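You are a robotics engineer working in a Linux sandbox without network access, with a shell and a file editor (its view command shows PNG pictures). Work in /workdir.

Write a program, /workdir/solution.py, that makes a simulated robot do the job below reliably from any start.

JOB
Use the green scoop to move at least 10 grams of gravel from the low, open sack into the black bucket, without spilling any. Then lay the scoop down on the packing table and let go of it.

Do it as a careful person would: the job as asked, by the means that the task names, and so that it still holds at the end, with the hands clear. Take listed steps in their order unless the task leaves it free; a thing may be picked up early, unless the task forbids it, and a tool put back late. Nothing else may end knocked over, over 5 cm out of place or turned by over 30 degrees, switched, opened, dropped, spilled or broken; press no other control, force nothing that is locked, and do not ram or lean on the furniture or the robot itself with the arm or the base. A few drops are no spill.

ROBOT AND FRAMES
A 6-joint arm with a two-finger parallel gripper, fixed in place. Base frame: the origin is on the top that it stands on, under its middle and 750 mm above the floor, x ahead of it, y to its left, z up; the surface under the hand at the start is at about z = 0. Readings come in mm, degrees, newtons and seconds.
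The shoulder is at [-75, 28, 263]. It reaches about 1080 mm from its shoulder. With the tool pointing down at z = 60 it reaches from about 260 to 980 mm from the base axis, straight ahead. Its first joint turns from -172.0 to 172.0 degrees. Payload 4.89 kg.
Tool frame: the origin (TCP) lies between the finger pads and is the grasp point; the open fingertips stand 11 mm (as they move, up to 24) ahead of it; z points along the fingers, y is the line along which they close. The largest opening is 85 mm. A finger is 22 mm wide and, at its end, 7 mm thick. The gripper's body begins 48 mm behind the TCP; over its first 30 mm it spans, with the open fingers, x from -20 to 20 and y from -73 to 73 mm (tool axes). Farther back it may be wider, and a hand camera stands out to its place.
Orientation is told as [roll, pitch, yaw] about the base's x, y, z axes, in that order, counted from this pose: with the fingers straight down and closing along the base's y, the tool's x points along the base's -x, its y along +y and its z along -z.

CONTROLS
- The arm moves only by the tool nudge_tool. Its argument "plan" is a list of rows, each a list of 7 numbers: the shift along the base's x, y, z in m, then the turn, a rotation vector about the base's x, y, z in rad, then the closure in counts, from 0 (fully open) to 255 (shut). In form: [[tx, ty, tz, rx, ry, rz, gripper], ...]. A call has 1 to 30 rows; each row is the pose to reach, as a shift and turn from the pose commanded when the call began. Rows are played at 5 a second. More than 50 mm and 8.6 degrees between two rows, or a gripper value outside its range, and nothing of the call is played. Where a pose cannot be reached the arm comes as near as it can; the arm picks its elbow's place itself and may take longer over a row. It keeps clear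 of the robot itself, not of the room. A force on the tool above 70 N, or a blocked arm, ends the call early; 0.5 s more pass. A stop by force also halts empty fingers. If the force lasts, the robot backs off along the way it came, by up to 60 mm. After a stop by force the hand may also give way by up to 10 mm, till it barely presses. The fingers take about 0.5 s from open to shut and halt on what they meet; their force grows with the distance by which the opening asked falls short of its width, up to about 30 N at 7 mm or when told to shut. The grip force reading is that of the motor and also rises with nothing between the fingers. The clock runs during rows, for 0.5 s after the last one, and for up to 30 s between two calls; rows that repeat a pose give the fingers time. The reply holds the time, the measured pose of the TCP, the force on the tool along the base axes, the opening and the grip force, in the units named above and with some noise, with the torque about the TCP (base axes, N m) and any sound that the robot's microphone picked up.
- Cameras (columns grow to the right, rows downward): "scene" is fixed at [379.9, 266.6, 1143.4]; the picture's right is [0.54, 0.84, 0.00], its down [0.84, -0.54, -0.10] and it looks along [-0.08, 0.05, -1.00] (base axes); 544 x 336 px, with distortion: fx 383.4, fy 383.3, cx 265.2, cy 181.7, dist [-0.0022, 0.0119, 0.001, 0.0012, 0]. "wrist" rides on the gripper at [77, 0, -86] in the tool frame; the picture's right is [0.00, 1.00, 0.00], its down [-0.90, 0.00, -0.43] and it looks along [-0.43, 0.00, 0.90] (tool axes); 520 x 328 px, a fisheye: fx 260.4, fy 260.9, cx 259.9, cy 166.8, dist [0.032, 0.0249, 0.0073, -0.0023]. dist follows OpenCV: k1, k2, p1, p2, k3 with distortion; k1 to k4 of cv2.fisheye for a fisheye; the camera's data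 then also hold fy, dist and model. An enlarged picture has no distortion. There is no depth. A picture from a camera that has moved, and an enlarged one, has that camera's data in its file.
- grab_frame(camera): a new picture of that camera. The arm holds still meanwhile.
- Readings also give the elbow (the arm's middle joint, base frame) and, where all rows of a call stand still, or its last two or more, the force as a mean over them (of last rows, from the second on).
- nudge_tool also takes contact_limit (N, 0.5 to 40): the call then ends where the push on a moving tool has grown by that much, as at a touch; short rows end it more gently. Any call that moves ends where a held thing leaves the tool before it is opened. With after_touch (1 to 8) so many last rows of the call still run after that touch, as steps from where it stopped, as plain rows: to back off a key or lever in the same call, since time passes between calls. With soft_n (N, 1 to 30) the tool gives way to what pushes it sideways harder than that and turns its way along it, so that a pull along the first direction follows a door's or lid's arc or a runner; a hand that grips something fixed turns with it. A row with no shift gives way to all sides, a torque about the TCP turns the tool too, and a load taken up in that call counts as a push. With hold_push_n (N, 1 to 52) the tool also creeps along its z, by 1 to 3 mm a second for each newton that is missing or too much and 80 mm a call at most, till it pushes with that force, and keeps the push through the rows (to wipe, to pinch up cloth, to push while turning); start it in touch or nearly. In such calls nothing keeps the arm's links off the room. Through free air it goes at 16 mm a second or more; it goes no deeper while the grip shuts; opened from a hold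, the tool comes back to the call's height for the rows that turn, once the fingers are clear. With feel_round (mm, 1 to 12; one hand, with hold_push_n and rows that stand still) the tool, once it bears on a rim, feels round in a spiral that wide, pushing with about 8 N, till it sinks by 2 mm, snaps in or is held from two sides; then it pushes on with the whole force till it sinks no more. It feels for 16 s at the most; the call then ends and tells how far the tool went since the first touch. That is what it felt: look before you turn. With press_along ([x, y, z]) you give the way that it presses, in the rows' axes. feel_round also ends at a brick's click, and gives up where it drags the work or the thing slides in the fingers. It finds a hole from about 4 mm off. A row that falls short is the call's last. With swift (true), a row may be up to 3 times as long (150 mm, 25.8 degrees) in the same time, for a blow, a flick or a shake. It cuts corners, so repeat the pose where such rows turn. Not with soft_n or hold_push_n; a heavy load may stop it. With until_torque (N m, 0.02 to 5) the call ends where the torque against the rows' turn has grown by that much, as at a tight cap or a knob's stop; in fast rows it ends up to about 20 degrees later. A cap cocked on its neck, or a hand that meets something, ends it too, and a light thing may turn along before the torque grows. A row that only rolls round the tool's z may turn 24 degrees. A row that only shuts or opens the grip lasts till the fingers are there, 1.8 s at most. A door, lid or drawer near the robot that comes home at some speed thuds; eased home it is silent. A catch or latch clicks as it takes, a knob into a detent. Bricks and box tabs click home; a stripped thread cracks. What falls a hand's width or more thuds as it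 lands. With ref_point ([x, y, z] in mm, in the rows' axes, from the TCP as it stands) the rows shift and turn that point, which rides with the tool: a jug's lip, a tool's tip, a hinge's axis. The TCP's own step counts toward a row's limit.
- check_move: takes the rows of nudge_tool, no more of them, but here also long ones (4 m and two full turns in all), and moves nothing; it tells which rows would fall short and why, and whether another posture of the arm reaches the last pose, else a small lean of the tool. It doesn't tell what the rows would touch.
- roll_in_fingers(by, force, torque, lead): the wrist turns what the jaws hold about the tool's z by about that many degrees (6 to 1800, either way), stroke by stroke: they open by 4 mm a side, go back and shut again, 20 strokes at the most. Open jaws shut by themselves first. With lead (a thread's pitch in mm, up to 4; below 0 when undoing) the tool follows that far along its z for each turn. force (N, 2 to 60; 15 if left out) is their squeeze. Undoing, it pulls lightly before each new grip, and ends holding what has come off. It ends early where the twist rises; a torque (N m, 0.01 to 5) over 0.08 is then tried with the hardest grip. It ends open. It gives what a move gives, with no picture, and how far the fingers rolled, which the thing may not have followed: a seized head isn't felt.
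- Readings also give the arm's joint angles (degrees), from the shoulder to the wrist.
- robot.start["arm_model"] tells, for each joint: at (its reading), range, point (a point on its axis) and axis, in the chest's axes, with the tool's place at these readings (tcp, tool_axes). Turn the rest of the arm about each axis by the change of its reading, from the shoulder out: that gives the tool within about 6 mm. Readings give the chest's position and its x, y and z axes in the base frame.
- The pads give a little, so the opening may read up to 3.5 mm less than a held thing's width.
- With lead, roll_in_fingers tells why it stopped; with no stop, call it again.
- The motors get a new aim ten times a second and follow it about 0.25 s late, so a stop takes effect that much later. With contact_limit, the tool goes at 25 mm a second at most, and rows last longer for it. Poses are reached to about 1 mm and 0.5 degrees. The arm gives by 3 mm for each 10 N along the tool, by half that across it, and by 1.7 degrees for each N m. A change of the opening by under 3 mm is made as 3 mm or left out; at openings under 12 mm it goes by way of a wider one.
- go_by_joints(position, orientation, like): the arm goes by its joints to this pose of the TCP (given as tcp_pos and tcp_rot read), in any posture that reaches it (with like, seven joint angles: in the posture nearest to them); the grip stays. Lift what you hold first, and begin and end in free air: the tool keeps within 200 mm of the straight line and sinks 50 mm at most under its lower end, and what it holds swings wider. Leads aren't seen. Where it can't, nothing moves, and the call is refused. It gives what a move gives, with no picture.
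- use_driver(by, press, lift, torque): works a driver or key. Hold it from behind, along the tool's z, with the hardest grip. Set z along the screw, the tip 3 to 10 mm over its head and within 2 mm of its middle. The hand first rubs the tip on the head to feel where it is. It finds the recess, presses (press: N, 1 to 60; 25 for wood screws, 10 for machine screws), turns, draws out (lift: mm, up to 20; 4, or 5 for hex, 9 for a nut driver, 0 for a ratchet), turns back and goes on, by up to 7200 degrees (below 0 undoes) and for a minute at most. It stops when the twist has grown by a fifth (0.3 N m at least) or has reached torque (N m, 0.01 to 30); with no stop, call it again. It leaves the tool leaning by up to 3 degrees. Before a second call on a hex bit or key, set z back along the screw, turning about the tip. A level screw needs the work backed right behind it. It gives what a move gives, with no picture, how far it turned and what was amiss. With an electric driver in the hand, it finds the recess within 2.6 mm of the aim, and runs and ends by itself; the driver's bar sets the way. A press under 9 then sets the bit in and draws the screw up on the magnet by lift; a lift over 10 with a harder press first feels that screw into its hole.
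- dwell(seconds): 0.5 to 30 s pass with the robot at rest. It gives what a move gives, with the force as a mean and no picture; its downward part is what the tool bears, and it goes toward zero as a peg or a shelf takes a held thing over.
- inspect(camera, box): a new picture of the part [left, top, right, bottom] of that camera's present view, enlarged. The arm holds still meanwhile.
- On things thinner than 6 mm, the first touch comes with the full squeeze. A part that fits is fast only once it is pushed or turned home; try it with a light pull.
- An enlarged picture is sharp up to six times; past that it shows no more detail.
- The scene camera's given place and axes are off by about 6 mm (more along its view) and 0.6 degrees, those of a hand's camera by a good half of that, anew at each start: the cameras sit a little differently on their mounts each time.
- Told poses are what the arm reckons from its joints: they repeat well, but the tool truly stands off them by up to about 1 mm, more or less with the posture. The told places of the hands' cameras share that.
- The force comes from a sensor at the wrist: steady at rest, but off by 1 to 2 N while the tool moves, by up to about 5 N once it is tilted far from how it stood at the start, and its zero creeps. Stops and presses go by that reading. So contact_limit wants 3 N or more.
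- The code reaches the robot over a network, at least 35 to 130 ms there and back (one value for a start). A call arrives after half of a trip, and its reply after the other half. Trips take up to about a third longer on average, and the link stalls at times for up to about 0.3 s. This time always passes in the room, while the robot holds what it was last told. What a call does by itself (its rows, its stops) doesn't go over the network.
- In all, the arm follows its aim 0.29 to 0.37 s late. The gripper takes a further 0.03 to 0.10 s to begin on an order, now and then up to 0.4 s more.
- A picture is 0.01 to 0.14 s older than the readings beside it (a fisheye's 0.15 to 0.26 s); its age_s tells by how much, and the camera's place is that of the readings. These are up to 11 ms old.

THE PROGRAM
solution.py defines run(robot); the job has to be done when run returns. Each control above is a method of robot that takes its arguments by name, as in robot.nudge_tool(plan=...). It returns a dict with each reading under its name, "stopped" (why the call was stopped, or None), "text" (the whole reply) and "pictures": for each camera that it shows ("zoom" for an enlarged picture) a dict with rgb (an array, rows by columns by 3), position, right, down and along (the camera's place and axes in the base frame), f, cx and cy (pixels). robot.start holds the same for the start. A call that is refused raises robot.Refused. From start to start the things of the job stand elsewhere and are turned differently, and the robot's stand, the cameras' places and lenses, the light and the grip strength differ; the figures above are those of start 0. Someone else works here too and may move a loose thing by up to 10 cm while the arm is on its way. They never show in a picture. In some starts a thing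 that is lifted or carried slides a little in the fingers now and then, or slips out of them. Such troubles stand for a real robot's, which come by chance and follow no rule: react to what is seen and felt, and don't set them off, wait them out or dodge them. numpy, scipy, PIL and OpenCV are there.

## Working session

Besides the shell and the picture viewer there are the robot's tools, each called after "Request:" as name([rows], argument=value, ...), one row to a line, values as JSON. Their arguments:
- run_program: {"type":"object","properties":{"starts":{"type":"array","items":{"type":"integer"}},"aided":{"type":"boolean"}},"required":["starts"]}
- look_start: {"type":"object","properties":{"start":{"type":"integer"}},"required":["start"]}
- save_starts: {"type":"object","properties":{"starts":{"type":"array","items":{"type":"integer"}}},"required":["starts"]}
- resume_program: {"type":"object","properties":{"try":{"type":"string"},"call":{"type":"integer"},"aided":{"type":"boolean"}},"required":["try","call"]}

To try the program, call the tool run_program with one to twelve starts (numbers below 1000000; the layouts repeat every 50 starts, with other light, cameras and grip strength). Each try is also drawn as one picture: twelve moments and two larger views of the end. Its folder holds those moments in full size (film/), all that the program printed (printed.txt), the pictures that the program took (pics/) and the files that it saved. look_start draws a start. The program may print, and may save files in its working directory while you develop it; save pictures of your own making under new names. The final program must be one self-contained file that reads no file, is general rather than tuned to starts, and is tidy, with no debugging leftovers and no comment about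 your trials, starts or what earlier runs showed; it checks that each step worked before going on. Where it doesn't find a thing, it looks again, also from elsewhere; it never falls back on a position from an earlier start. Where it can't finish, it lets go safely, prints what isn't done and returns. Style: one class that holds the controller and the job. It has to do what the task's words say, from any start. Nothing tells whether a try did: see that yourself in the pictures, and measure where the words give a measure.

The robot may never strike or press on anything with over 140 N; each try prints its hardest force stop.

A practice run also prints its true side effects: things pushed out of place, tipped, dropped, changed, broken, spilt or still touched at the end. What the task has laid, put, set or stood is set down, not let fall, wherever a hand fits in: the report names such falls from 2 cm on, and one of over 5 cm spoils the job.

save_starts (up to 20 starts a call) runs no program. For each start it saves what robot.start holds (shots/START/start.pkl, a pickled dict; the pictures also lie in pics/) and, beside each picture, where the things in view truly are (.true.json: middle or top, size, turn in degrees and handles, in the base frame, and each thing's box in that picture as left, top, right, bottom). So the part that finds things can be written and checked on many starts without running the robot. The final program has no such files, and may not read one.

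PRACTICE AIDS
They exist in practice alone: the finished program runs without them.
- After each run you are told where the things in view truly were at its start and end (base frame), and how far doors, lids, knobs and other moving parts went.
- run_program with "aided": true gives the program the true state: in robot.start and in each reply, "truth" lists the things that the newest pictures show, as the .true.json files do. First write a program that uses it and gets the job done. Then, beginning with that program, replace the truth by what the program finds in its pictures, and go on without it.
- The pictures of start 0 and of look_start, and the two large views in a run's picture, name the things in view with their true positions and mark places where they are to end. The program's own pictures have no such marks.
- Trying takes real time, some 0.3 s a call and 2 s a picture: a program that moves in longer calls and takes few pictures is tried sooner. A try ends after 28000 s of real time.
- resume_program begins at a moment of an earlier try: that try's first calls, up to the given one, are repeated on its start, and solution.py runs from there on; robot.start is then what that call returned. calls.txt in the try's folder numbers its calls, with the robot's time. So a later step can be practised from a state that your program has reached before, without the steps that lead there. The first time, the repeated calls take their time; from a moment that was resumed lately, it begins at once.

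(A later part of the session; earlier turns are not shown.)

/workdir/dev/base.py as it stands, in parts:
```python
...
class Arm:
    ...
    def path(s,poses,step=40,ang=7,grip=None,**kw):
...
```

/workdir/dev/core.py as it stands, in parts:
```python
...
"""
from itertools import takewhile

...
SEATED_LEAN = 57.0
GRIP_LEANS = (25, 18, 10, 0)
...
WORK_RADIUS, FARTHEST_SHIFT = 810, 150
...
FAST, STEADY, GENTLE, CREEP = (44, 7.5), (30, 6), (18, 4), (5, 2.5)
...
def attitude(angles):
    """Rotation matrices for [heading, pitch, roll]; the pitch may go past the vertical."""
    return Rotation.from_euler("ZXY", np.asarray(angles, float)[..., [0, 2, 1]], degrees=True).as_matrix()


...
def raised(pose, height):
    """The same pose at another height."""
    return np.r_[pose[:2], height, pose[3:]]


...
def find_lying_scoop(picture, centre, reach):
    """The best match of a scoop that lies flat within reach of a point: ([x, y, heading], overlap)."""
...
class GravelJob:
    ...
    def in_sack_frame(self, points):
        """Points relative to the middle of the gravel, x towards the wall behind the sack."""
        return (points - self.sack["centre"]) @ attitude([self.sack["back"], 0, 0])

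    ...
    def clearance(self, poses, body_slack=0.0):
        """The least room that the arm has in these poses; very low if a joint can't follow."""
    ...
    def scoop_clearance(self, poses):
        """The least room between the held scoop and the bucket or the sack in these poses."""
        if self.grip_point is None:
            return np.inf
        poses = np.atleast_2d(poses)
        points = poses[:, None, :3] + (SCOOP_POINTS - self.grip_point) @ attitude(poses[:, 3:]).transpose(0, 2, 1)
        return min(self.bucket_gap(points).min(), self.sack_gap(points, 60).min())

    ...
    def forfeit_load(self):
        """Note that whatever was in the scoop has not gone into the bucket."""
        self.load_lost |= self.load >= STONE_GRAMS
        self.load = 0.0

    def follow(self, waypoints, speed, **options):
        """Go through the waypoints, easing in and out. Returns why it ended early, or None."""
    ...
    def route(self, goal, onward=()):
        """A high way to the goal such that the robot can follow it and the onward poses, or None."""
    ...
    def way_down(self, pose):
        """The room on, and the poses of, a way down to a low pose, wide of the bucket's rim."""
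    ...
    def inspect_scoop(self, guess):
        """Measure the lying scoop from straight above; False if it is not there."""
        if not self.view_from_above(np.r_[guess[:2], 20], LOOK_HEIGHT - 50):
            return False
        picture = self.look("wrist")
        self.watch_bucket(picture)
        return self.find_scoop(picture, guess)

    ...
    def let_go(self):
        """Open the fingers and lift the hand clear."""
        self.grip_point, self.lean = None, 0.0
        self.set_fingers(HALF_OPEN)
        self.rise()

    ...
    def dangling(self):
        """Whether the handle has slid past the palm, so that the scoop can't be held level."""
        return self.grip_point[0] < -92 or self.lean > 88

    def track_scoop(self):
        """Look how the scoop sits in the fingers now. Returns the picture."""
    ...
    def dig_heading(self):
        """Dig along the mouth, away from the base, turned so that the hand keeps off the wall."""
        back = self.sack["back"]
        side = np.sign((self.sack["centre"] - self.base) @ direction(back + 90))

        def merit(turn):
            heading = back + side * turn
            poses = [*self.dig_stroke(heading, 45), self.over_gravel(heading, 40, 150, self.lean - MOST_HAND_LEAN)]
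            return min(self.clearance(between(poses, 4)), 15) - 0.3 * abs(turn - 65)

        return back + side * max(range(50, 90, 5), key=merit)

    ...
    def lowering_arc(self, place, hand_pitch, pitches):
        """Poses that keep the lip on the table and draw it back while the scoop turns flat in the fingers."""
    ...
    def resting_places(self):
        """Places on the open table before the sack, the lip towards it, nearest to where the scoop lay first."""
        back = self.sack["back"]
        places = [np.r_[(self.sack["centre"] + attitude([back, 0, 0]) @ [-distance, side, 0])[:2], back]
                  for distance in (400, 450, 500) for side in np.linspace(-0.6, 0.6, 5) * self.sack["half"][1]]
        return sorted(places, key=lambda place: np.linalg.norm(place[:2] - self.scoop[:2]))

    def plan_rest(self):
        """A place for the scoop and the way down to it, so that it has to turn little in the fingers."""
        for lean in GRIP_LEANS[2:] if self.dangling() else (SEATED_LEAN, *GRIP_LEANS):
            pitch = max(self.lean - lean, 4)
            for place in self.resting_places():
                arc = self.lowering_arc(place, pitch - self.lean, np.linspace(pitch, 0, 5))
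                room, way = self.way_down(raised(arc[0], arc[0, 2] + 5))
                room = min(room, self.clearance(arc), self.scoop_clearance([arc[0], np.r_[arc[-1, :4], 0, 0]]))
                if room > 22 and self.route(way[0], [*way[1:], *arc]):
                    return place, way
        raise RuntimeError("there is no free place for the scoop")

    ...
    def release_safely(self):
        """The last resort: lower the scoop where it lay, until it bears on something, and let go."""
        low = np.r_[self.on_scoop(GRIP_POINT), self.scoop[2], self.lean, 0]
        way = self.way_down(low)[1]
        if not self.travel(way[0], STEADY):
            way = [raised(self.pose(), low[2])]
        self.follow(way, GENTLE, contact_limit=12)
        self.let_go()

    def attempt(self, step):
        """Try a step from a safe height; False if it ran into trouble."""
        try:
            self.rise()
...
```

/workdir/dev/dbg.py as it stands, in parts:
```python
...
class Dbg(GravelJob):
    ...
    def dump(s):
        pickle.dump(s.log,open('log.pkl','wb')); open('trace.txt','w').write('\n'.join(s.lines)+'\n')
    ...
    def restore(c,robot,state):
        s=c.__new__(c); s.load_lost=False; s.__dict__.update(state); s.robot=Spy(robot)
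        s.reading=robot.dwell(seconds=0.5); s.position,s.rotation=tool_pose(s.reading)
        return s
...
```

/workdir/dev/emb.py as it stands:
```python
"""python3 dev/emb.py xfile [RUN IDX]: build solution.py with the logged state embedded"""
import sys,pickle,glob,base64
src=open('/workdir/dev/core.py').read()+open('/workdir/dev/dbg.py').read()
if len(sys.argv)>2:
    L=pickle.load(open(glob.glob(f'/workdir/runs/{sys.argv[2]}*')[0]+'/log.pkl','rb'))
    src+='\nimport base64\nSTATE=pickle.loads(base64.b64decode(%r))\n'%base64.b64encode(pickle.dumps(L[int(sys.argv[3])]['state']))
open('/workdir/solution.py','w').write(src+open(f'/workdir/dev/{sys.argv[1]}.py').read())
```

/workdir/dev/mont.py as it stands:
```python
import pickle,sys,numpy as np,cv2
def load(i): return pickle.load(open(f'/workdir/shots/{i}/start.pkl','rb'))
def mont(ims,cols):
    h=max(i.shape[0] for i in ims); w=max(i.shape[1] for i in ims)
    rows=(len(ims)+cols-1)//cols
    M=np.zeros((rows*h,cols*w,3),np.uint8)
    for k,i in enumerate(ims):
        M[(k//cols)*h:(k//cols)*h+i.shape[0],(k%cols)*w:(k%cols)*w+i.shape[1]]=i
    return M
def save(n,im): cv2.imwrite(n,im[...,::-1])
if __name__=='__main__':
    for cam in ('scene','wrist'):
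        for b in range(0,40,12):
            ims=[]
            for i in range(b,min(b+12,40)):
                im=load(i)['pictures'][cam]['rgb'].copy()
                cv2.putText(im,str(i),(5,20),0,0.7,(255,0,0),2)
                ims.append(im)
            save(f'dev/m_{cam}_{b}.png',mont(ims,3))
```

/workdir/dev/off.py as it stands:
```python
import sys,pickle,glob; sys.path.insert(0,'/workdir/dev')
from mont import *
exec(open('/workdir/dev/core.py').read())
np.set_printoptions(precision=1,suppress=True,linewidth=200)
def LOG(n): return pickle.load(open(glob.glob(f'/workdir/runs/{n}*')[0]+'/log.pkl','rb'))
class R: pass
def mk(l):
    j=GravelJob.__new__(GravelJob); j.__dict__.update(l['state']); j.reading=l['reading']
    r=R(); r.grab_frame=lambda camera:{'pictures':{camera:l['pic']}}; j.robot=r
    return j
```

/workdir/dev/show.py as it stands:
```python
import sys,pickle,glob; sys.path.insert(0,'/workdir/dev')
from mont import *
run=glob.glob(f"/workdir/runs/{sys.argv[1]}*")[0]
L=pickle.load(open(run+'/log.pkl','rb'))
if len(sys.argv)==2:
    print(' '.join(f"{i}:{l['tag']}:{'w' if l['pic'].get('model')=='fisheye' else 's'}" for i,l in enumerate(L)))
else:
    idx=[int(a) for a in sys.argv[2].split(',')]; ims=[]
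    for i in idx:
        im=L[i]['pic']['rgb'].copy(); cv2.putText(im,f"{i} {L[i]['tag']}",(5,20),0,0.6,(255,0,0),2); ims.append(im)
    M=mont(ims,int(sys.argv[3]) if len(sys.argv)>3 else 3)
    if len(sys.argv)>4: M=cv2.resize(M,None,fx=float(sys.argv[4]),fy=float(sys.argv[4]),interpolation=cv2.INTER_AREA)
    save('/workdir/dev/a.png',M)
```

```bash
cd /workdir; cat > dev/t44.py <<'EOF'
exec(open('/workdir/dev/off.py').read())
S=pickle.load(open('/workdir/dev/layouts.pkl','rb'))
j=mk(S[0]); print(j.bucket,j.sack)
for lean,gx in ((44,-42),(50,-46),(36,-45),(25,-46),(0,-46)):
    j.lean=lean; j.grip_point=np.array([gx,0,35.])
    for l in (SEATED_LEAN,*GRIP_LEANS):
        pitch=max(j.lean-l,4); R=[]
        for place in j.resting_places():
            arc=j.lowering_arc(place,pitch-j.lean,np.linspace(pitch,0,5))
            room,way=j.way_down(raised(arc[0],arc[0,2]+5))
            r=(room,j.clearance(arc),j.scoop_clearance([arc[0],np.r_[arc[-1,:4],0,0]]))
            R.append((round(min(r)),place[:2].round().tolist(),np.round(r).tolist()))
        print(lean,l,sorted(R)[-2:])
EOF
python3 dev/t44.py; grep check runs/030_start1004/trace.txt | cut -c1-250 | sort | uniq -c | sort -rn | head; python3 dev/show.py 028_start1000 | tr ' ' '\n' | tail -4
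```

```text
[210. 348. 208.] {'centre': array([577.1, 457.9, 122. ]), 'back': np.float64(1.2014706503310622), 'half': array([ 98.3, 149.2])}
44 57.0 [(0, [79.0, 358.0], [0.0, 3.0, 0.0]), (20, [75.0, 537.0], [23.0, 20.0, 68.0])]
44 25 [(-10, [76.0, 492.0], [17.0, -10.0, 22.0]), (-1, [75.0, 537.0], [29.0, -1.0, 66.0])]
44 18 [(-16, [76.0, 492.0], [17.0, -16.0, 21.0]), (-4, [75.0, 537.0], [29.0, -4.0, 64.0])]
44 10 [(-9, [76.0, 492.0], [11.0, -9.0, 18.0]), (-8, [75.0, 537.0], [28.0, -8.0, 63.0])]
44 0 [(-1, [125.0, 538.0], [3.0, -1.0, 58.0]), (-1, [175.0, 539.0], [-1.0, -1.0, 56.0])]
50 57.0 [(18, [76.0, 492.0], [18.0, 18.0, 24.0]), (30, [75.0, 537.0], [30.0, 37.0, 68.0])]
50 25 [(-7, [76.0, 492.0], [16.0, -7.0, 21.0]), (1, [75.0, 537.0], [29.0, 1.0, 65.0])]
50 18 [(-15, [76.0, 492.0], [15.0, -15.0, 19.0]), (-2, [75.0, 537.0], [28.0, -2.0, 63.0])]
50 10 [(-9, [125.0, 538.0], [12.0, -9.0, 58.0]), (-7, [75.0, 537.0], [27.0, -7.0, 62.0])]
50 0 [(-1, [75.0, 537.0], [16.0, -1.0, 59.0]), (-1, [125.0, 538.0], [2.0, -1.0, 56.0])]
36 57.0 [(0, [79.0, 358.0], [0.0, 1.0, 0.0]), (7, [75.0, 537.0], [16.0, 7.0, 68.0])]
36 25 [(-8, [76.0, 492.0], [15.0, -8.0, 23.0]), (1, [75.0, 537.0], [28.0, 1.0, 67.0])]
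36 18 [(-15, [76.0, 492.0], [17.0, -15.0, 22.0]), (-2, [75.0, 537.0], [29.0, -2.0, 66.0])]
36 10 [(-9, [125.0, 538.0], [27.0, -9.0, 61.0]), (-7, [75.0, 537.0], [29.0, -7.0, 64.0])]
36 0 [(-1, [125.0, 538.0], [12.0, -1.0, 58.0]), (-1, [175.0, 539.0], [-1.0, -1.0, 64.0])]
25 57.0 [(-14, [78.0, 403.0], [-5.0, -14.0, 0.0]), (2, [75.0, 537.0], [13.0, 2.0, 68.0])]
25 25 [(-14, [78.0, 403.0], [-5.0, -14.0, 0.0]), (2, [75.0, 537.0], [13.0, 2.0, 68.0])]
25 18 [(-15, [78.0, 403.0], [-13.0, -15.0, 0.0]), (-2, [75.0, 537.0], [17.0, -2.0, 68.0])]
25 10 [(-9, [125.0, 538.0], [28.0, -9.0, 62.0]), (-7, [75.0, 537.0], [29.0, -7.0, 66.0])]
25 0 [(-1, [125.0, 538.0], [25.0, -1.0, 61.0]), (-1, [175.0, 539.0], [4.0, -1.0, 62.0])]
0 57.0 [(0, [126.0, 493.0], [4.0, -0.0, 19.0]), (1, [175.0, 539.0], [18.0, 1.0, 63.0])]
0 25 [(0, [126.0, 493.0], [4.0, -0.0, 19.0]), (1, [175.0, 539.0], [18.0, 1.0, 63.0])]
0 18 [(0, [126.0, 493.0], [4.0, -0.0, 19.0]), (1, [175.0, 539.0], [18.0, 1.0, 63.0])]
0 10 [(0, [126.0, 493.0], [4.0, -0.0, 19.0]), (1, [175.0, 539.0], [18.0, 1.0, 63.0])]
0 0 [(0, [126.0, 493.0], [4.0, -0.0, 19.0]), (1, [175.0, 539.0], [18.0, 1.0, 63.0])]
      4 check would fall short: row 20 (row 20: the arm would meet the robot's body; short by 7.0 mm and 4.0 degrees; another posture of the arm reaches the last pose)
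      4 check would fall short: row 20 (row 20: the arm would meet the robot's body; short by 15.0 mm and 9.0 degrees; another posture of the arm reaches the last pose)
      4 check would fall short: row 20 (row 20: the arm would meet the robot's body; short by 10.0 mm and 7.0 degrees; another posture of the arm reaches the last pose)
      2 check would fall short: row 21, 22, 23 (row 21: the arm would meet the robot's body; short by 76.0 mm and 31.0 degrees; another posture of the arm reaches the last pose)
      2 check would fall short: row 21, 22, 23 (row 21: the arm would meet the robot's body; short by 75.0 mm and 30.0 degrees; another posture of the arm reaches the last pose)
      2 check would fall short: row 20 (row 20: the arm would meet the robot's body; short by 3.0 mm and 2.0 degrees; another posture of the arm reaches the last pose)
27:lay_down:w
28:lay_down:w
29:lay_down:w
30:lay_down:s
```

```bash
cd /workdir; python3 - <<'EOF'
import glob,re,os
for run in sorted(glob.glob('runs/0*')):
    if not os.path.exists(run+'/trace.txt'): continue
    b=[];done=False
    for t in open(run+'/trace.txt'):
        if t.startswith('DONE survey'): done=True
        m=re.match(r'bucket \d+ \w+ \S+ (\[.*\])',t)
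        if m and done and (not b or b[-1]!=m[1]): b.append(m[1])
    if len(b)>1: print(run,b)
EOF
cat > dev/t45.py <<'EOF'
exec(open('/workdir/dev/off.py').read())
S=pickle.load(open('/workdir/dev/layouts.pkl','rb'))
j=mk(S[0])
for lean,gx in ((44,-42),(25,-46),(0,-46)):
    j.lean=lean; j.grip_point=np.array([gx,0,35.])
    for turn in (-60,-40,-20,0,20,40,60):
        best=[]
        for l in (SEATED_LEAN,*GRIP_LEANS):
            pitch=max(j.lean-l,4)
            for place in j.resting_places():
                place=place+[0,0,turn]
                arc=j.lowering_arc(place,pitch-j.lean,np.linspace(pitch,0,5))
                room,way=j.way_down(raised(arc[0],arc[0,2]+5))
                r=(room,j.clearance(arc),j.scoop_clearance([arc[0],np.r_[arc[-1,:4],0,0]]))
                best.append((round(min(r)),l,place[:2].round().tolist()))
        print(lean,turn,max(best))
EOF
time python3 dev/t45.py
```

```text
runs/012_start3 ['[301. 333. 208.]', '[298. 333. 208.]']
runs/013_start0 ['[211. 357. 208.]', '[211. 354. 208.]']
runs/013_start3 ['[304. 306. 208.]', '[295. 312. 208.]']
runs/015_start1 ['[304. 306. 208.]', '[301. 309. 208.]']
runs/015_start2 ['[301. 354. 208.]', '[301. 360. 208.]']
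runs/015_start4 ['[268. 285. 208.]', '[262. 291. 208.]']
runs/015_start5 ['[304. 309. 208.]', '[301. 303. 208.]']
runs/015_start6 ['[301. 255. 208.]', '[301. 264. 208.]']
runs/017_start10 ['[298. 312. 208.]', '[307. 312. 208.]']
runs/017_start11 ['[301. 258. 208.]', '[304. 264. 208.]']
runs/017_start12 ['[304. 303. 208.]', '[301. 315. 208.]']
runs/017_start13 ['[301. 261. 208.]', '[301. 258. 208.]', '[301. 261. 208.]']
runs/017_start14 ['[301. 309. 208.]', '[301. 312. 208.]']
runs/017_start7 ['[268. 357. 208.]', '[265. 366. 208.]']
runs/017_start9 ['[304. 306. 208.]', '[301. 312. 208.]']
runs/018_start15 ['[301. 309. 208.]', '[337. 267. 208.]', '[334. 267. 208.]']
runs/018_start17 ['[310. 306. 208.]', '[292. 315. 208.]']
runs/018_start21 ['[304. 306. 208.]', '[301. 312. 208.]', '[301. 309. 208.]']
runs/018_start4 ['[271. 285. 208.]', '[265. 294. 208.]']
runs/020_start15 ['[301. 309. 208.]', '[304. 312. 208.]']
runs/020_start16 ['[298. 303. 208.]', '[307. 318. 208.]']
runs/020_start19 ['[304. 312. 208.]', '[301. 306. 208.]']
runs/020_start20 ['[304. 258. 208.]', '[301. 258. 208.]']
runs/020_start22 ['[310. 303. 208.]', '[298. 309. 208.]']
runs/020_start38 ['[304. 306. 208.]', '[298. 315. 208.]']
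runs/021_start18 ['[304. 309. 208.]', '[301. 306. 208.]']
runs/021_start23 ['[265. 378. 208.]', '[262. 369. 208.]']
runs/021_start24 ['[298. 261. 208.]', '[304. 264. 208.]']
runs/021_start25 ['[307. 360. 208.]', '[298. 357. 208.]']
runs/021_start26 ['[247. 381. 208.]', '[241. 378. 208.]']
runs/021_start27 ['[280. 378. 208.]', '[274. 390. 208.]']
runs/021_start28 ['[271. 330. 208.]', '[268. 330. 208.]']
runs/021_start29 ['[259. 324. 208.]', '[256. 327. 208.]']
runs/022_start30 ['[301. 261. 208.]', '[304. 261. 208.]']
runs/022_start31 ['[307. 360. 208.]', '[304. 351. 208.]']
runs/022_start32 ['[304. 261. 208.]', '[304. 258. 208.]']
runs/022_start33 ['[301. 306. 208.]', '[298. 315. 208.]']
runs/022_start34 ['[304. 258. 208.]', '[301. 264. 208.]']
runs/022_start35 ['[301. 360. 208.]', '[304. 363. 208.]']
runs/022_start36 ['[304. 357. 208.]', '[301. 360. 208.]']
runs/022_start39 ['[301. 354. 208.]', '[298. 366. 208.]']
runs/023_start115 ['[307. 312. 208.]', '[301. 303. 208.]']
runs/023_start124 ['[304. 255. 208.]', '[295. 261. 208.]']
runs/023_start54 ['[268. 288. 208.]', '[265. 288. 208.]']
runs/023_start65 ['[301. 309. 208.]', '[298. 312. 208.]']
runs/023_start74 ['[301. 258. 208.]', '[301. 261. 208.]']
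runs/023_start76 ['[247. 381. 208.]', '[244. 387. 208.]']
runs/024_start1002 ['[307. 360. 208.]', '[313. 357. 208.]']
runs/024_start1003 ['[301. 309. 208.]', '[304. 312. 208.]']
runs/024_start1005 ['[304. 309. 208.]', '[301. 303. 208.]']
runs/024_start1006 ['[304. 258. 208.]', '[199.   0. 208.]', '[307. 267. 208.]']
runs/024_start1009 ['[304. 309. 208.]', '[301. 309. 208.]']
runs/024_start1010 ['[301. 309. 208.]', '[301. 312. 208.]']
runs/024_start1011 ['[304. 255. 208.]', '[295. 261. 208.]']
runs/024_start1012 ['[301. 309. 208.]', '[304. 315. 208.]']
runs/024_start1014 ['[301. 306. 208.]', '[298. 315. 208.]']
runs/024_start1017 ['[301. 306. 208.]', '[310. 309. 208.]']
44 -60 (22, 57.0, [75.0, 537.0])
44 -40 (17, 57.0, [75.0, 537.0])
44 -20 (31, 57.0, [75.0, 537.0])
44 0 (20, 57.0, [75.0, 537.0])
44 20 (0, 57.0, [79.0, 358.0])
44 40 (0, 57.0, [78.0, 403.0])
44 60 (9, 57.0, [77.0, 447.0])
25 -60 (22, 57.0, [75.0, 537.0])
25 -40 (17, 57.0, [75.0, 537.0])
25 -20 (25, 57.0, [75.0, 537.0])
25 0 (2, 57.0, [75.0, 537.0])
25 20 (-2, 0, [175.0, 539.0])
25 40 (-2, 0, [175.0, 539.0])
25 60 (-2, 0, [125.0, 538.0])
0 -60 (-6, 57.0, [175.0, 539.0])
0 -40 (-3, 57.0, [175.0, 539.0])
0 -20 (-1, 57.0, [175.0, 539.0])
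0 0 (1, 57.0, [175.0, 539.0])
0 20 (3, 57.0, [175.0, 539.0])
0 40 (4, 57.0, [175.0, 539.0])
0 60 (5, 57.0, [125.0, 538.0])
real	0m32.576s
user	0m31.804s
sys	0m0.074s
```

```bash
cd /workdir; python3 - <<'EOF'
p='/workdir/dev/core.py'; s=open(p).read()
def rep(a,b):
    global s
    assert s.count(a)==1,(s.count(a),a); s=s.replace(a,b)
rep("from itertools import takewhile","from itertools import product, takewhile")
rep('''        back = self.sack["back"]
        places = [np.r_[(self.sack["centre"] + attitude([back, 0, 0]) @ [-distance, side, 0])[:2], back]
                  for distance in (400, 450, 500) for side in np.linspace(-0.6, 0.6, 5) * self.sack["half"][1]]
        return sorted(places, key=lambda place: np.linalg.norm(place[:2] - self.scoop[:2]))
''','''        back, width = self.sack["back"], 0.6 * self.sack["half"][1]
        places = [np.r_[(self.sack["centre"] + attitude([back, 0, 0]) @ [-distance, side * width, 0])[:2],
                        back - side * turn]
                  for turn, distance, side in product((0, 20), (400, 450, 500), np.linspace(-1, 1, 5))]
        return sorted(places, key=lambda place: (place[2] != back, np.linalg.norm(place[:2] - self.scoop[:2])))
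''')
rep('''        for lean in GRIP_LEANS[2:] if self.dangling() else (SEATED_LEAN, *GRIP_LEANS):
            pitch = max(self.lean - lean, 4)
            for place in self.resting_places():
                arc = self.lowering_arc(place, pitch - self.lean, np.linspace(pitch, 0, 5))
                room, way = self.way_down(raised(arc[0], arc[0, 2] + 5))
                room = min(room, self.clearance(arc), self.scoop_clearance([arc[0], np.r_[arc[-1, :4], 0, 0]]))
                if room > 22 and self.route(way[0], [*way[1:], *arc]):
                    return place, way
''','''        leans = GRIP_LEANS[2:] if self.dangling() else (SEATED_LEAN, *GRIP_LEANS)
        for least_room, lean, place in product((22, 10, 2), leans, self.resting_places()):
            pitch = max(self.lean - lean, 4)
            arc = self.lowering_arc(place, pitch - self.lean, np.linspace(pitch, 0, 5))
            if min(self.clearance(arc), self.scoop_clearance([arc[0], np.r_[arc[-1, :4], 0, 0]])) > least_room:
                room, way = self.way_down(raised(arc[0], arc[0, 2] + 5))
                if room > least_room and self.route(way[0], [*way[1:], *arc]):
                    return place, way
''')
open(p,'w').write(s)
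EOF
awk 'length>120{print FILENAME": "FNR": "length}' dev/core.py
cat > dev/t46.py <<'EOF'
exec(open('/workdir/dev/off.py').read())
import time
S=pickle.load(open('/workdir/dev/layouts.pkl','rb'))
for n in (0,2,3,4,6,7,23,26,28,29,37):
    j=mk(S[n]); j.route=lambda *a:True; row=[]
    for lean,gx,gz in ((0,-46,34),(10,-46,34),(25,-46,34),(36,-45,29),(44,-42,26),(58,-57,35),(70,-70,35),(95,-98,35)):
        j.lean=lean; j.grip_point=np.array([gx,0,gz],float); t=time.time()
        try: p,w=j.plan_rest(); row.append('%d:%d,%d,%d'%(lean,*j.in_sack_frame(np.r_[p[:2],0])[:2],p[2]-j.sack['back'])+'(%d)'%(j.lean-w[0,4])+('!%.0fs'%(time.time()-t) if time.time()-t>1.5 else ''))
        except RuntimeError: row.append('%d:NONE'%lean)
    print(n,' '.join(row))
EOF
python3 dev/t46.py
cat > dev/t47.py <<'EOF'
exec(open('/workdir/dev/off.py').read())
L=LOG('029_start1024'); j=mk(L[6]); print(find_lying_scoop(L[6]['pic'],np.array([81.9,524.3]),220),find_lying_scoop(L[6]['pic'],j.base,WORK_RADIUS))
R=pickle.load(open('/workdir/dev/t41.pkl','rb')); print(max(np.linalg.norm(r[5][:2]-j.base[:2]) for r in R if r[6]>0.55 and np.linalg.norm(r[5][:2]-j.base[:2])<880), [(r[0],r[1],r[5].round(),round(r[6],2)) for r in R if r[6]>0.55 and r[8]>0.965 and np.linalg.norm(r[5][:2]-j.base[:2])<880])
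EOF
python3 dev/t47.py; python3 dev/emb.py full
```

```text
0 0:NONE 10:NONE 25:-499,89,-20(21) 36:-499,89,-20(32) 44:-449,89,-20(40) 58:-499,89,0(54) 70:-449,89,0(57) 95:-499,89,0(10)
2 0:-500,88,0(-4) 10:-500,88,0(6) 25:-500,88,0(21) 36:-500,88,0(32) 44:-500,88,0(40) 58:-500,88,0(54) 70:-500,88,0(57) 95:-500,88,0(10)
3 0:-499,89,0(-4) 10:-499,44,0(6) 25:-499,44,0(21) 36:-499,44,0(32) 44:-499,44,0(40) 58:-499,44,0(54) 70:-499,44,0(57) 95:-449,44,0(10)
4 0:NONE 10:-500,91,-20(6) 25:-500,91,0(21) 36:-500,91,0(32) 44:-450,91,0(40) 58:-450,91,0(54) 70:-450,91,0(57) 95:-500,91,0(10)
6 0:-500,89,0(-4) 10:-500,89,0(6) 25:-450,89,0(21) 36:-450,89,0(32) 44:-450,89,0(40) 58:-450,89,0(54) 70:-450,89,0(57) 95:-450,89,0(10)
7 0:NONE 10:-500,91,-20(6) 25:-500,91,-20(21) 36:-500,91,0(32) 44:-500,91,0(40) 58:-450,91,0(54) 70:-450,91,0(57) 95:-500,91,0(0)
23 0:NONE 10:-500,89,-20(6) 25:-500,89,0(21) 36:-500,44,0(32) 44:-450,89,0(40) 58:-400,89,0(54) 70:-400,89,0(57) 95:-500,89,0(10)
26 0:NONE 10:-499,91,-20(6) 25:-499,91,-20(21) 36:-499,91,0(32) 44:-499,45,0(40) 58:-499,45,0(54) 70:-499,45,0(57) 95:-499,91,0(10)
28 0:-500,91,0(-4) 10:-500,91,-20(6) 25:-500,91,0(21) 36:-500,91,0(32) 44:-500,91,0(40) 58:-500,91,0(54) 70:-500,91,0(57) 95:-500,91,0(10)
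29 0:NONE 10:-500,89,-20(6) 25:-500,89,0(21) 36:-500,44,0(32) 44:-500,44,0(40) 58:-500,44,0(54) 70:-500,44,0(57) 95:-500,89,0(10)
37 0:-500,90,0(-4) 10:-500,90,0(6) 25:-500,45,0(21) 36:-500,45,0(32) 44:-500,45,0(40) 58:-500,45,0(54) 70:-500,45,0(57) 95:-500,90,0(10)
(array([ 70.6, 531.4,  42.6]), np.float64(0.9174186957262047)) (array([ 70.6, 531.4,  42.6]), np.float64(0.9174186957262047))
656.9502155728909 []
```

```bash
cd /workdir; python3 - <<'EOF'
p='/workdir/dev/core.py'; s=open(p).read()
a='''        self.follow(way, GENTLE, contact_limit=12)
        self.let_go()

    def attempt'''
b='''        self.follow(way, GENTLE, contact_limit=12)
        self.forfeit_load()
        self.let_go()
        self.laid_down = self.inspect_scoop(self.scoop)

    def attempt'''
assert s.count(a)==1; open(p,'w').write(s.replace(a,b))
EOF
python3 dev/emb.py full; python3 -m py_compile solution.py && echo ok
```

```text
ok
```

Request:
run_program(starts=[1004,1018,1024], aided=true)

```text
start 1004: the program ran to its end; ended at 153 s after 94 calls; force stops 0; side effects: none; picture: runs/031_start1004/film.png
truly, at the start (base frame, mm): plastic scoop middle [27.0, 443.0, 21.0], turned 68.0 degrees; open gravel sack middle [566.0, 413.0, 68.0], turned -90.0 degrees; bucket middle [267.0, 291.0, 105.0], turned 171.0 degrees; packing table top top [294.0, -68.0, 0.0], turned -90.0 degrees; bucket handle middle [284.0, 395.0, 184.0], turned to 93.0 degrees (shut 93.0, open -93.0); right near flap middle [320.0, 736.0, 200.0], turned to 0.1 degrees (shut 90.0, open 0.0); right lower flap middle [366.0, 737.0, 197.0], turned to 0.0 degrees (shut 90.0, open 0.0); twisted tape scrap middle [165.0, 718.0, 3.0], turned -112.0 degrees; box near wall middle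 [319.0, 808.0, 200.0], turned to -0.0 degrees (shut 0.0, open 90.0); tape roll middle [337.0, 644.0, 46.0], turned to -0.0 degrees (shut 0.0, open 360.0); tape dispenser middle [319.0, 641.0, 27.0], turned -79.0 degrees
truly, at the end (base frame, mm): plastic scoop middle [73.0, 500.0, 21.0], turned 0.0 degrees; open gravel sack middle [566.0, 413.0, 68.0], turned -90.0 degrees; bucket middle [267.0, 291.0, 105.0], turned 171.0 degrees; packing table top top [294.0, -68.0, 0.0], turned -90.0 degrees; bucket handle middle [284.0, 395.0, 184.0], turned to 93.0 degrees (shut 93.0, open -93.0); right near flap middle [320.0, 736.0, 200.0], turned to 0.1 degrees (shut 90.0, open 0.0); right lower flap middle [366.0, 737.0, 197.0], turned to 0.0 degrees (shut 90.0, open 0.0); box near wall middle [319.0, 808.0, 200.0], turned to -0.0 degrees (shut 0.0, open 90.0); twisted tape scrap middle [165.0, 718.0, 3.0], turned -112.0 degrees; tape roll middle [337.0, 644.0, 46.0], turned to -0.0 degrees (shut 0.0, open 360.0); tape dispenser middle [319.0, 641.0, 27.0], turned -79.0 degrees; top flat box middle [365.0, 808.0, 197.0], turned -89.0 degrees; left near flap middle [319.0, 880.0, 200.0], turned to 0.1 degrees (shut 90.0, open 0.0); flat cardboard box middle [423.0, 805.0, 192.0], turned -91.0 degrees; flat cardboard box middle [420.0, 808.0, 186.0], turned -89.0 degrees; flat cardboard box middle [418.0, 808.0, 179.0], turned -90.0 degrees
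truly, parts that move: bucket handle turns from 93 (shut) to -93 (open) degrees: 93 at the start, 93 to 93 on the way, 93 at the end; right near flap turns from 90 (shut) to 0 (open) degrees: 0.1 at the start, 0.1 to 0.1 on the way, 0.1 at the end; right lower flap turns from 90 (shut) to 0 (open) degrees: 0 at the start, 0 to 0 on the way, 0 at the end; box near wall turns from 0 (shut) to 90 (open) degrees: -0 at the start, -0 to -0 on the way, -0 at the end; tape roll turns from 0 (shut) to 360 (open) degrees: -0 at the start, -0 to -0 on the way, -0 at the end; right upper flap turns from 90 (shut) to 0 (open) degrees: 0.4 at the start, 0.4 to 0.4 on the way, 0.4 at the end; right far flap turns from 90 (shut) to 0 (open) degrees: 0 at the start, 0 to 0 on the way, 0 at the end; box upper wall turns from 0 (shut) to 90 (open) degrees: 0 at the start, 0 to 0 on the way, 0 at the end
loads ['43.4'] digs 1 delivered 70.5

start 1018: the program ran to its end; ended at 145 s after 92 calls; force stops 0; side effects: none; picture: runs/031_start1018/film.png
truly, at the start (base frame, mm): plastic scoop middle [120.0, 375.0, 21.0], turned 82.0 degrees; open gravel sack middle [566.0, 464.0, 68.0], turned -90.0 degrees; bucket middle [300.0, 310.0, 105.0], turned -90.0 degrees; packing table top top [294.0, -17.0, 0.0], turned -90.0 degrees; small glass tank middle [640.0, 113.0, 83.0], turned -90.0 degrees; sewn gravel sack middle [586.0, -169.0, 195.0], turned -97.0 degrees; small glass tank middle [628.0, 228.0, 83.0], turned -90.0 degrees; polythene bag middle [410.0, 86.0, 35.0]; polythene bag middle [404.0, 86.0, 32.0]; polythene bag middle [406.0, 90.0, 28.0]; polythene bag pack middle [407.0, 90.0, 20.0], turned -91.0 degrees; polythene bag pack middle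 [387.0, 103.0, 7.0], turned -91.0 degrees
truly, at the end (base frame, mm): plastic scoop middle [76.0, 442.0, 21.0], turned 2.0 degrees; open gravel sack middle [566.0, 464.0, 68.0], turned -90.0 degrees; bucket middle [300.0, 310.0, 105.0], turned -90.0 degrees; packing table top top [294.0, -17.0, 0.0], turned -90.0 degrees; bucket handle middle [194.0, 310.0, 184.0], turned to 93.0 degrees (shut 93.0, open -93.0); right near flap middle [320.0, 786.0, 200.0], turned to 0.1 degrees (shut 90.0, open 0.0); right lower flap middle [366.0, 787.0, 197.0], turned to 0.0 degrees (shut 90.0, open 0.0); tape roll middle [337.0, 694.0, 46.0], turned to -0.0 degrees (shut 0.0, open 360.0); twisted tape scrap middle [165.0, 768.0, 3.0], turned -112.0 degrees; tape dispenser middle [319.0, 691.0, 27.0], turned -79.0 degrees; box near wall middle [319.0, 858.0, 200.0], turned to -0.0 degrees (shut 0.0, open 90.0)
truly, parts that move: bucket handle turns from 93 (shut) to -93 (open) degrees: 93 at the start, 93 to 93 on the way, 93 at the end; right upper flap turns from 90 (shut) to 0 (open) degrees: 0.4 at the start, 0.4 to 0.4 on the way, 0.4 at the end; right lower flap turns from 90 (shut) to 0 (open) degrees: 0 at the start, 0 to 0 on the way, 0 at the end; right near flap turns from 90 (shut) to 0 (open) degrees: 0.1 at the start, 0.1 to 0.1 on the way, 0.1 at the end; right far flap turns from 90 (shut) to 0 (open) degrees: 0 at the start, 0 to 0 on the way, 0 at the end; tape roll turns from 0 (shut) to 360 (open) degrees: -0 at the start, -0 to -0 on the way, -0 at the end; on/off key slides from 0 (shut) to 2 (open) mm: -0 at the start, -0 to -0 on the way, -0 at the end; tare key slides from 0 (shut) to 2 (open) mm: -0 at the start, -0 to -0 on the way, -0 at the end
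loads ['47.6'] digs 1 delivered 100.5

start 1024: the program ran to its end; ended at 140 s after 85 calls; force stops 0; side effects: none; picture: runs/031_start1024/film.png
truly, at the start (base frame, mm): plastic scoop middle [70.0, 532.0, 21.0], turned 43.0 degrees; open gravel sack middle [566.0, 413.0, 68.0], turned -90.0 degrees; bucket middle [300.0, 260.0, 105.0], turned -90.0 degrees; packing table top top [294.0, -68.0, 0.0], turned -90.0 degrees; right near flap middle [320.0, 736.0, 200.0], turned to 0.1 degrees (shut 90.0, open 0.0); right lower flap middle [366.0, 737.0, 197.0], turned to 0.0 degrees (shut 90.0, open 0.0); bucket handle middle [194.0, 260.0, 184.0], turned to 93.0 degrees (shut 93.0, open -93.0); tape strip middle [278.0, 633.0, 52.0], turned -79.0 degrees; box near wall middle [319.0, 808.0, 200.0], turned to -0.0 degrees (shut 0.0, open 90.0); right upper flap middle [482.0, 738.0, 200.0], turned to 0.4 degrees (shut 90.0, open 0.0); tape roll middle [337.0, 644.0, 46.0], turned to -0.0 degrees (shut 0.0, open 360.0); top flat box middle [365.0, 808.0, 197.0], turned -89.0 degrees; tape dispenser middle [319.0, 641.0, 27.0], turned -79.0 degrees; flat cardboard box middle [423.0, 805.0, 192.0], turned -91.0 degrees; flat cardboard box middle [420.0, 808.0, 186.0], turned -89.0 degrees; flat cardboard box middle [418.0, 808.0, 179.0], turned -90.0 degrees
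truly, at the end (base frame, mm): plastic scoop middle [79.0, 492.0, 21.0], turned 1.0 degrees; open gravel sack middle [566.0, 413.0, 68.0], turned -90.0 degrees; bucket middle [300.0, 260.0, 105.0], turned -90.0 degrees; packing table top top [294.0, -68.0, 0.0], turned -90.0 degrees; right near flap middle [320.0, 736.0, 200.0], turned to 0.1 degrees (shut 90.0, open 0.0); bucket handle middle [194.0, 260.0, 184.0], turned to 93.0 degrees (shut 93.0, open -93.0); right lower flap middle [366.0, 737.0, 197.0], turned to 0.0 degrees (shut 90.0, open 0.0); box near wall middle [319.0, 808.0, 200.0], turned to -0.0 degrees (shut 0.0, open 90.0); twisted tape scrap middle [165.0, 718.0, 3.0], turned -112.0 degrees; tape roll middle [337.0, 644.0, 46.0], turned to -0.0 degrees (shut 0.0, open 360.0); tape dispenser middle [319.0, 641.0, 27.0], turned -79.0 degrees; top flat box middle [365.0, 808.0, 197.0], turned -89.0 degrees; left near flap middle [319.0, 880.0, 200.0], turned to 0.1 degrees (shut 90.0, open 0.0); flat cardboard box middle [423.0, 805.0, 192.0], turned -91.0 degrees; flat cardboard box middle [420.0, 808.0, 186.0], turned -89.0 degrees; flat cardboard box middle [415.0, 804.0, 167.0], turned -90.0 degrees
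truly, parts that move: right near flap turns from 90 (shut) to 0 (open) degrees: 0.1 at the start, 0.1 to 0.1 on the way, 0.1 at the end; right lower flap turns from 90 (shut) to 0 (open) degrees: 0 at the start, 0 to 0 on the way, 0 at the end; bucket handle turns from 93 (shut) to -93 (open) degrees: 93 at the start, 93 to 93 on the way, 93 at the end; box near wall turns from 0 (shut) to 90 (open) degrees: -0 at the start, -0 to -0 on the way, -0 at the end; right upper flap turns from 90 (shut) to 0 (open) degrees: 0.4 at the start, 0.4 to 0.4 on the way, 0.4 at the end; tape roll turns from 0 (shut) to 360 (open) degrees: -0 at the start, -0 to -0 on the way, -0 at the end; right far flap turns from 90 (shut) to 0 (open) degrees: 0 at the start, 0 to 0 on the way, 0 at the end; left near flap turns from 90 (shut) to 0 (open) degrees: 0.1 at the start, 0.1 to 0.1 on the way, 0.1 at the end
loads ['48.1'] digs 1 delivered 111.0
```

```bash
cd /workdir; for s in 1004 1018; do echo "== $s"; grep -v '^  play' runs/031_start$s/trace.txt | cut -c1-170 | grep 'track\|gravel\|check'; done; python3 dev/show.py 031_start1004; python3 dev/show.py 031_start1018
```

```text
== 1004
track 14 take_scoop [-46.   0.  34.] -0.0 q 0.87 lip [ 44.3 615.5 375. ] pitch 0.0 c [ -7.8 500.7 394.5] ([-10.0, 499.0, 394.0], 66.0, 1)
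track 15 fill_scoop [-50.1   0.   37.4] 3.6 q 0.76 lip [505.7 689.7 283.6] pitch 3.6 c [453.8 576.5 311. ] ([452.0, 576.0, 313.0], 66.0, 5)
gravel 15 True
track 16 dig [-50.1   0.   37.4] 3.6 q 0.32 lip [550.8 344.4 181. ] pitch 25.0 c [506.7 248.1 251.9] ([506.0, 248.0, 255.0], 65.0, 26)
track 17 dig [-51.2   0.   30.9] 44.5 q 0.8 lip [608.  469.  114.9] pitch 12.5 c [558.5 361.  161.2] ([556.0, 356.0, 166.0], 66.0, 14)
track 18 dig [-51.7   0.   31.4] 40.4 q 0.76 lip [606.6 465.9  89.1] pitch 29.9 c [565.1 375.4 168.8] ([563.0, 372.0, 176.0], 66.0, 30)
track 19 dig [-51.6   0.   29.7] 45.6 q 0.79 lip [601.2 454.1 112.5] pitch 31.2 c [560.5 365.3 194.5] ([559.0, 363.0, 201.0], 66.0, 30)
track 20 dig [-51.6   0.   29.7] 45.6 q 0.83 lip [600.9 453.4 174. ] pitch 18.0 c [553.4 350.  231.5] ([551.0, 346.0, 237.0], 65.0, 17)
track 21 fill_scoop [-51.6   0.   29.7] 45.6 q 0.83 lip [590.4 430.7 284. ] pitch 0.0 c [537.9 316.2 303.5] ([535.0, 311.0, 307.0], 66.0, 1)
track 22 hover_over_bucket [-56.2   0.   36.6] 45.0 q 0.62 lip [274.8 238.3 284.9] pitch -0.6 c [263.  364.  303.1] ([262.0, 370.0, 310.0], -85.0, 2)
track 23 hover_over_bucket [-56.2   0.   36.6] 45.0 q 0.71 lip [274.3 243.3 236. ] pitch 12.0 c [263.2 362.  281.3] ([263.0, 366.0, 289.0], -85.0, 14)
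track 24 pour [-56.2   0.   36.6] 45.0 q 0.81 lip [270.1 288.1 180. ] pitch 60.0 c [265.8 334.  298.9] ([266.0, 332.0, 307.0], -85.0, 62)
track 25 pour [-56.2   0.   36.6] 45.0 q 0.78 lip [272.4 263.2 226. ] pitch 32.0 c [263.4 359.3 309.3] ([263.0, 361.0, 318.0], -85.0, 35)
DONE check_bucket 129.9 (np.float64(-84.63938463661314),) None load 0.0 delivered 70.5 lean 45.0 scoop [ -7.1 500.4  64.6] 
track 27 lay_down [-56.2   0.   36.6] 45.0 q 0.77 lip [395.9 202.8 302.3] pitch 20.0 c [350.3 310.7 352.6] ([345.0, 313.0, 359.0], -71.0, 41)
track 28 lay_down [-58.9   0.   26.3] 50.1 q 0.74 lip [207.1 501.  274.7] pitch 9.0 c [ 85.7 500.2 313.7] ([78.0, 500.0, 316.0], 0.0, 7)
track 29 lay_down [-58.9   0.   26.3] 50.1 q 0.7 lip [211.  501.   77.1] pitch 4.0 c [ 86.7 500.2 105.3] ([79.0, 500.0, 107.0], 0.0, 1)
track 30 lay_down [-58.9   0.   26.3] 50.1 q 0.87 lip [205.4 500.9 -10.8] pitch 4.0 c [ 81.1 500.2  17.4] ([73.0, 500.0, 22.0], 0.0, 0)
== 1018
track 13 take_scoop [-46.   0.  34.] 25.0 q 0.83 lip [ 78.9 672.1 331. ] pitch 0.0 c [ 68.6 546.5 350.5] ([69.0, 543.0, 350.0], 84.0, 1)
track 14 fill_scoop [-52.3   0.   38. ] 26.1 q 0.85 lip [446.8 637.6 290.4] pitch 1.1 c [406.8 518.5 312.4] ([405.0, 514.0, 314.0], 71.0, 3)
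gravel 14 True
track 15 dig [-56.5   0.   39.1] 28.9 q 0.65 lip [555.1 379.  172.2] pitch 43.9 c [530.5 305.8 273.6] ([530.0, 304.0, 278.0], 71.0, 47)
track 16 dig [-56.4   0.   32. ] 49.5 q 0.76 lip [588.4 478.2  96.7] pitch 34.5 c [558.8 390.2 184.1] ([557.0, 385.0, 186.0], 71.0, 37)
track 17 dig [-56.4   0.   32. ] 49.5 q 0.79 lip [596.4 502.   80. ] pitch 34.0 c [566.6 413.4 166.6] ([565.0, 406.0, 170.0], 72.0, 37)
track 18 dig [-56.4   0.   32. ] 49.5 q 0.8 lip [598.  506.8 124. ] pitch 26.0 c [564.7 407.5 196.8] ([563.0, 403.0, 198.0], 72.0, 28)
track 19 dig [-56.4   0.   32. ] 49.5 q 0.81 lip [594.8 497.3 174. ] pitch 18.0 c [558.6 389.4 231.5] ([557.0, 386.0, 234.0], 72.0, 20)
track 20 fill_scoop [-57.8   0.   30.1] 51.8 q 0.83 lip [586.9 473.7 278.4] pitch 2.3 c [547.  355.1 303. ] ([545.0, 350.0, 304.0], 71.0, 2)
track 21 hover_over_bucket [-57.8   0.   30.1] 51.8 q 0.78 lip [289.4 345.9 290. ] pitch 0.0 c [327.1 225.7 309.5] ([329.0, 220.0, 310.0], 107.0, 0)
track 22 hover_over_bucket [-55.1   0.   30.5] 49.8 q 0.81 lip [289.6 345.5 242.3] pitch 10.0 c [325.7 230.3 283.3] ([326.0, 227.0, 284.0], 108.0, 11)
track 23 pour [-55.1   0.   30.5] 49.8 q 0.77 lip [302.9 303.  180. ] pitch 60.0 c [316.7 259.  298.9] ([317.0, 257.0, 301.0], 107.0, 61)
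track 24 pour [-55.1   0.   30.5] 49.8 q 0.76 lip [295.4 326.9 226. ] pitch 32.0 c [324.3 234.8 309.3] ([325.0, 232.0, 310.0], 107.0, 33)
DONE check_bucket 115.0 (np.float64(107.41887328544138),) None load 0.0 delivered 100.5 lean 49.8 scoop [ 58.  452.7  78.1] 
track 26 lay_down [-56.7   0.   28. ] 52.6 q 0.83 lip [158.  349.  291.8] pitch 27.6 c [230.1 264.  353.8] ([232.0, 260.0, 355.0], 123.0, 43)
track 27 lay_down [-56.7   0.   28. ] 52.6 q 0.79 lip [188.8 454.3 271.3] pitch 4.0 c [ 64.6 451.2 299.5] ([60.0, 451.0, 300.0], 1.0, 3)
track 28 lay_down [-56.7   0.   28. ] 52.6 q 0.87 lip [196.  450.7  67. ] pitch 4.0 c [ 71.7 447.7  95.2] ([68.0, 447.0, 95.0], 2.0, 3)
track 29 lay_down [-56.7   0.   28. ] 52.6 q 0.88 lip [204.4 445.3 -10.7] pitch 4.0 c [ 80.1 442.3  17.6] ([77.0, 442.0, 22.0], 2.0, 0)
0:survey:s 1:survey:w 2:survey:w 3:survey:w 4:survey:w 5:take_scoop:s 6:take_scoop:w 7:take_scoop:s 8:take_scoop:w 9:take_scoop:w 10:take_scoop:w 11:take_scoop:w 12:take_scoop:w 13:take_scoop:w 14:take_scoop:w 15:fill_scoop:w 16:dig:w 17:dig:w 18:dig:w 19:dig:w 20:dig:w 21:fill_scoop:w 22:hover_over_bucket:w 23:hover_over_bucket:w 24:pour:w 25:pour:w 26:check_bucket:w 27:lay_down:w 28:lay_down:w 29:lay_down:w 30:lay_down:w 31:lay_down:w 32:lay_down:s
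0:survey:s 1:survey:w 2:survey:w 3:survey:w 4:survey:w 5:take_scoop:s 6:take_scoop:w 7:take_scoop:w 8:take_scoop:w 9:take_scoop:w 10:take_scoop:w 11:take_scoop:w 12:take_scoop:w 13:take_scoop:w 14:fill_scoop:w 15:dig:w 16:dig:w 17:dig:w 18:dig:w 19:dig:w 20:fill_scoop:w 21:hover_over_bucket:w 22:hover_over_bucket:w 23:pour:w 24:pour:w 25:check_bucket:w 26:lay_down:w 27:lay_down:w 28:lay_down:w 29:lay_down:w 30:lay_down:w 31:lay_down:s
```

```bash
cd /workdir; grep -n 'grab_frame' runs/029_start1004/calls.txt | sed -n 13,17p; echo; grep -n 'grab_frame' runs/029_start1018/calls.txt | sed -n 10,14p
cat > dev/x11.py <<'EOF'
def run(robot):
    j=Dbg.restore(robot,STATE)
    j.track_scoop()
    try: j.run()
    finally: j.dump(); print('\n'.join(l[:120] for l in j.lines if l.startswith(('track','gravel','check'))),j.delivered)
EOF
python3 dev/emb.py x11 029_start1004 14
```

```text
34:34 46.1 s grab_frame
37:37 50.1 s grab_frame
40:40 55.7 s grab_frame
65:65 68.5 s grab_frame
70:70 78.9 s grab_frame

25:25 30.3 s grab_frame
28:28 34.7 s grab_frame
31:31 40.8 s grab_frame
56:56 56.4 s grab_frame
```

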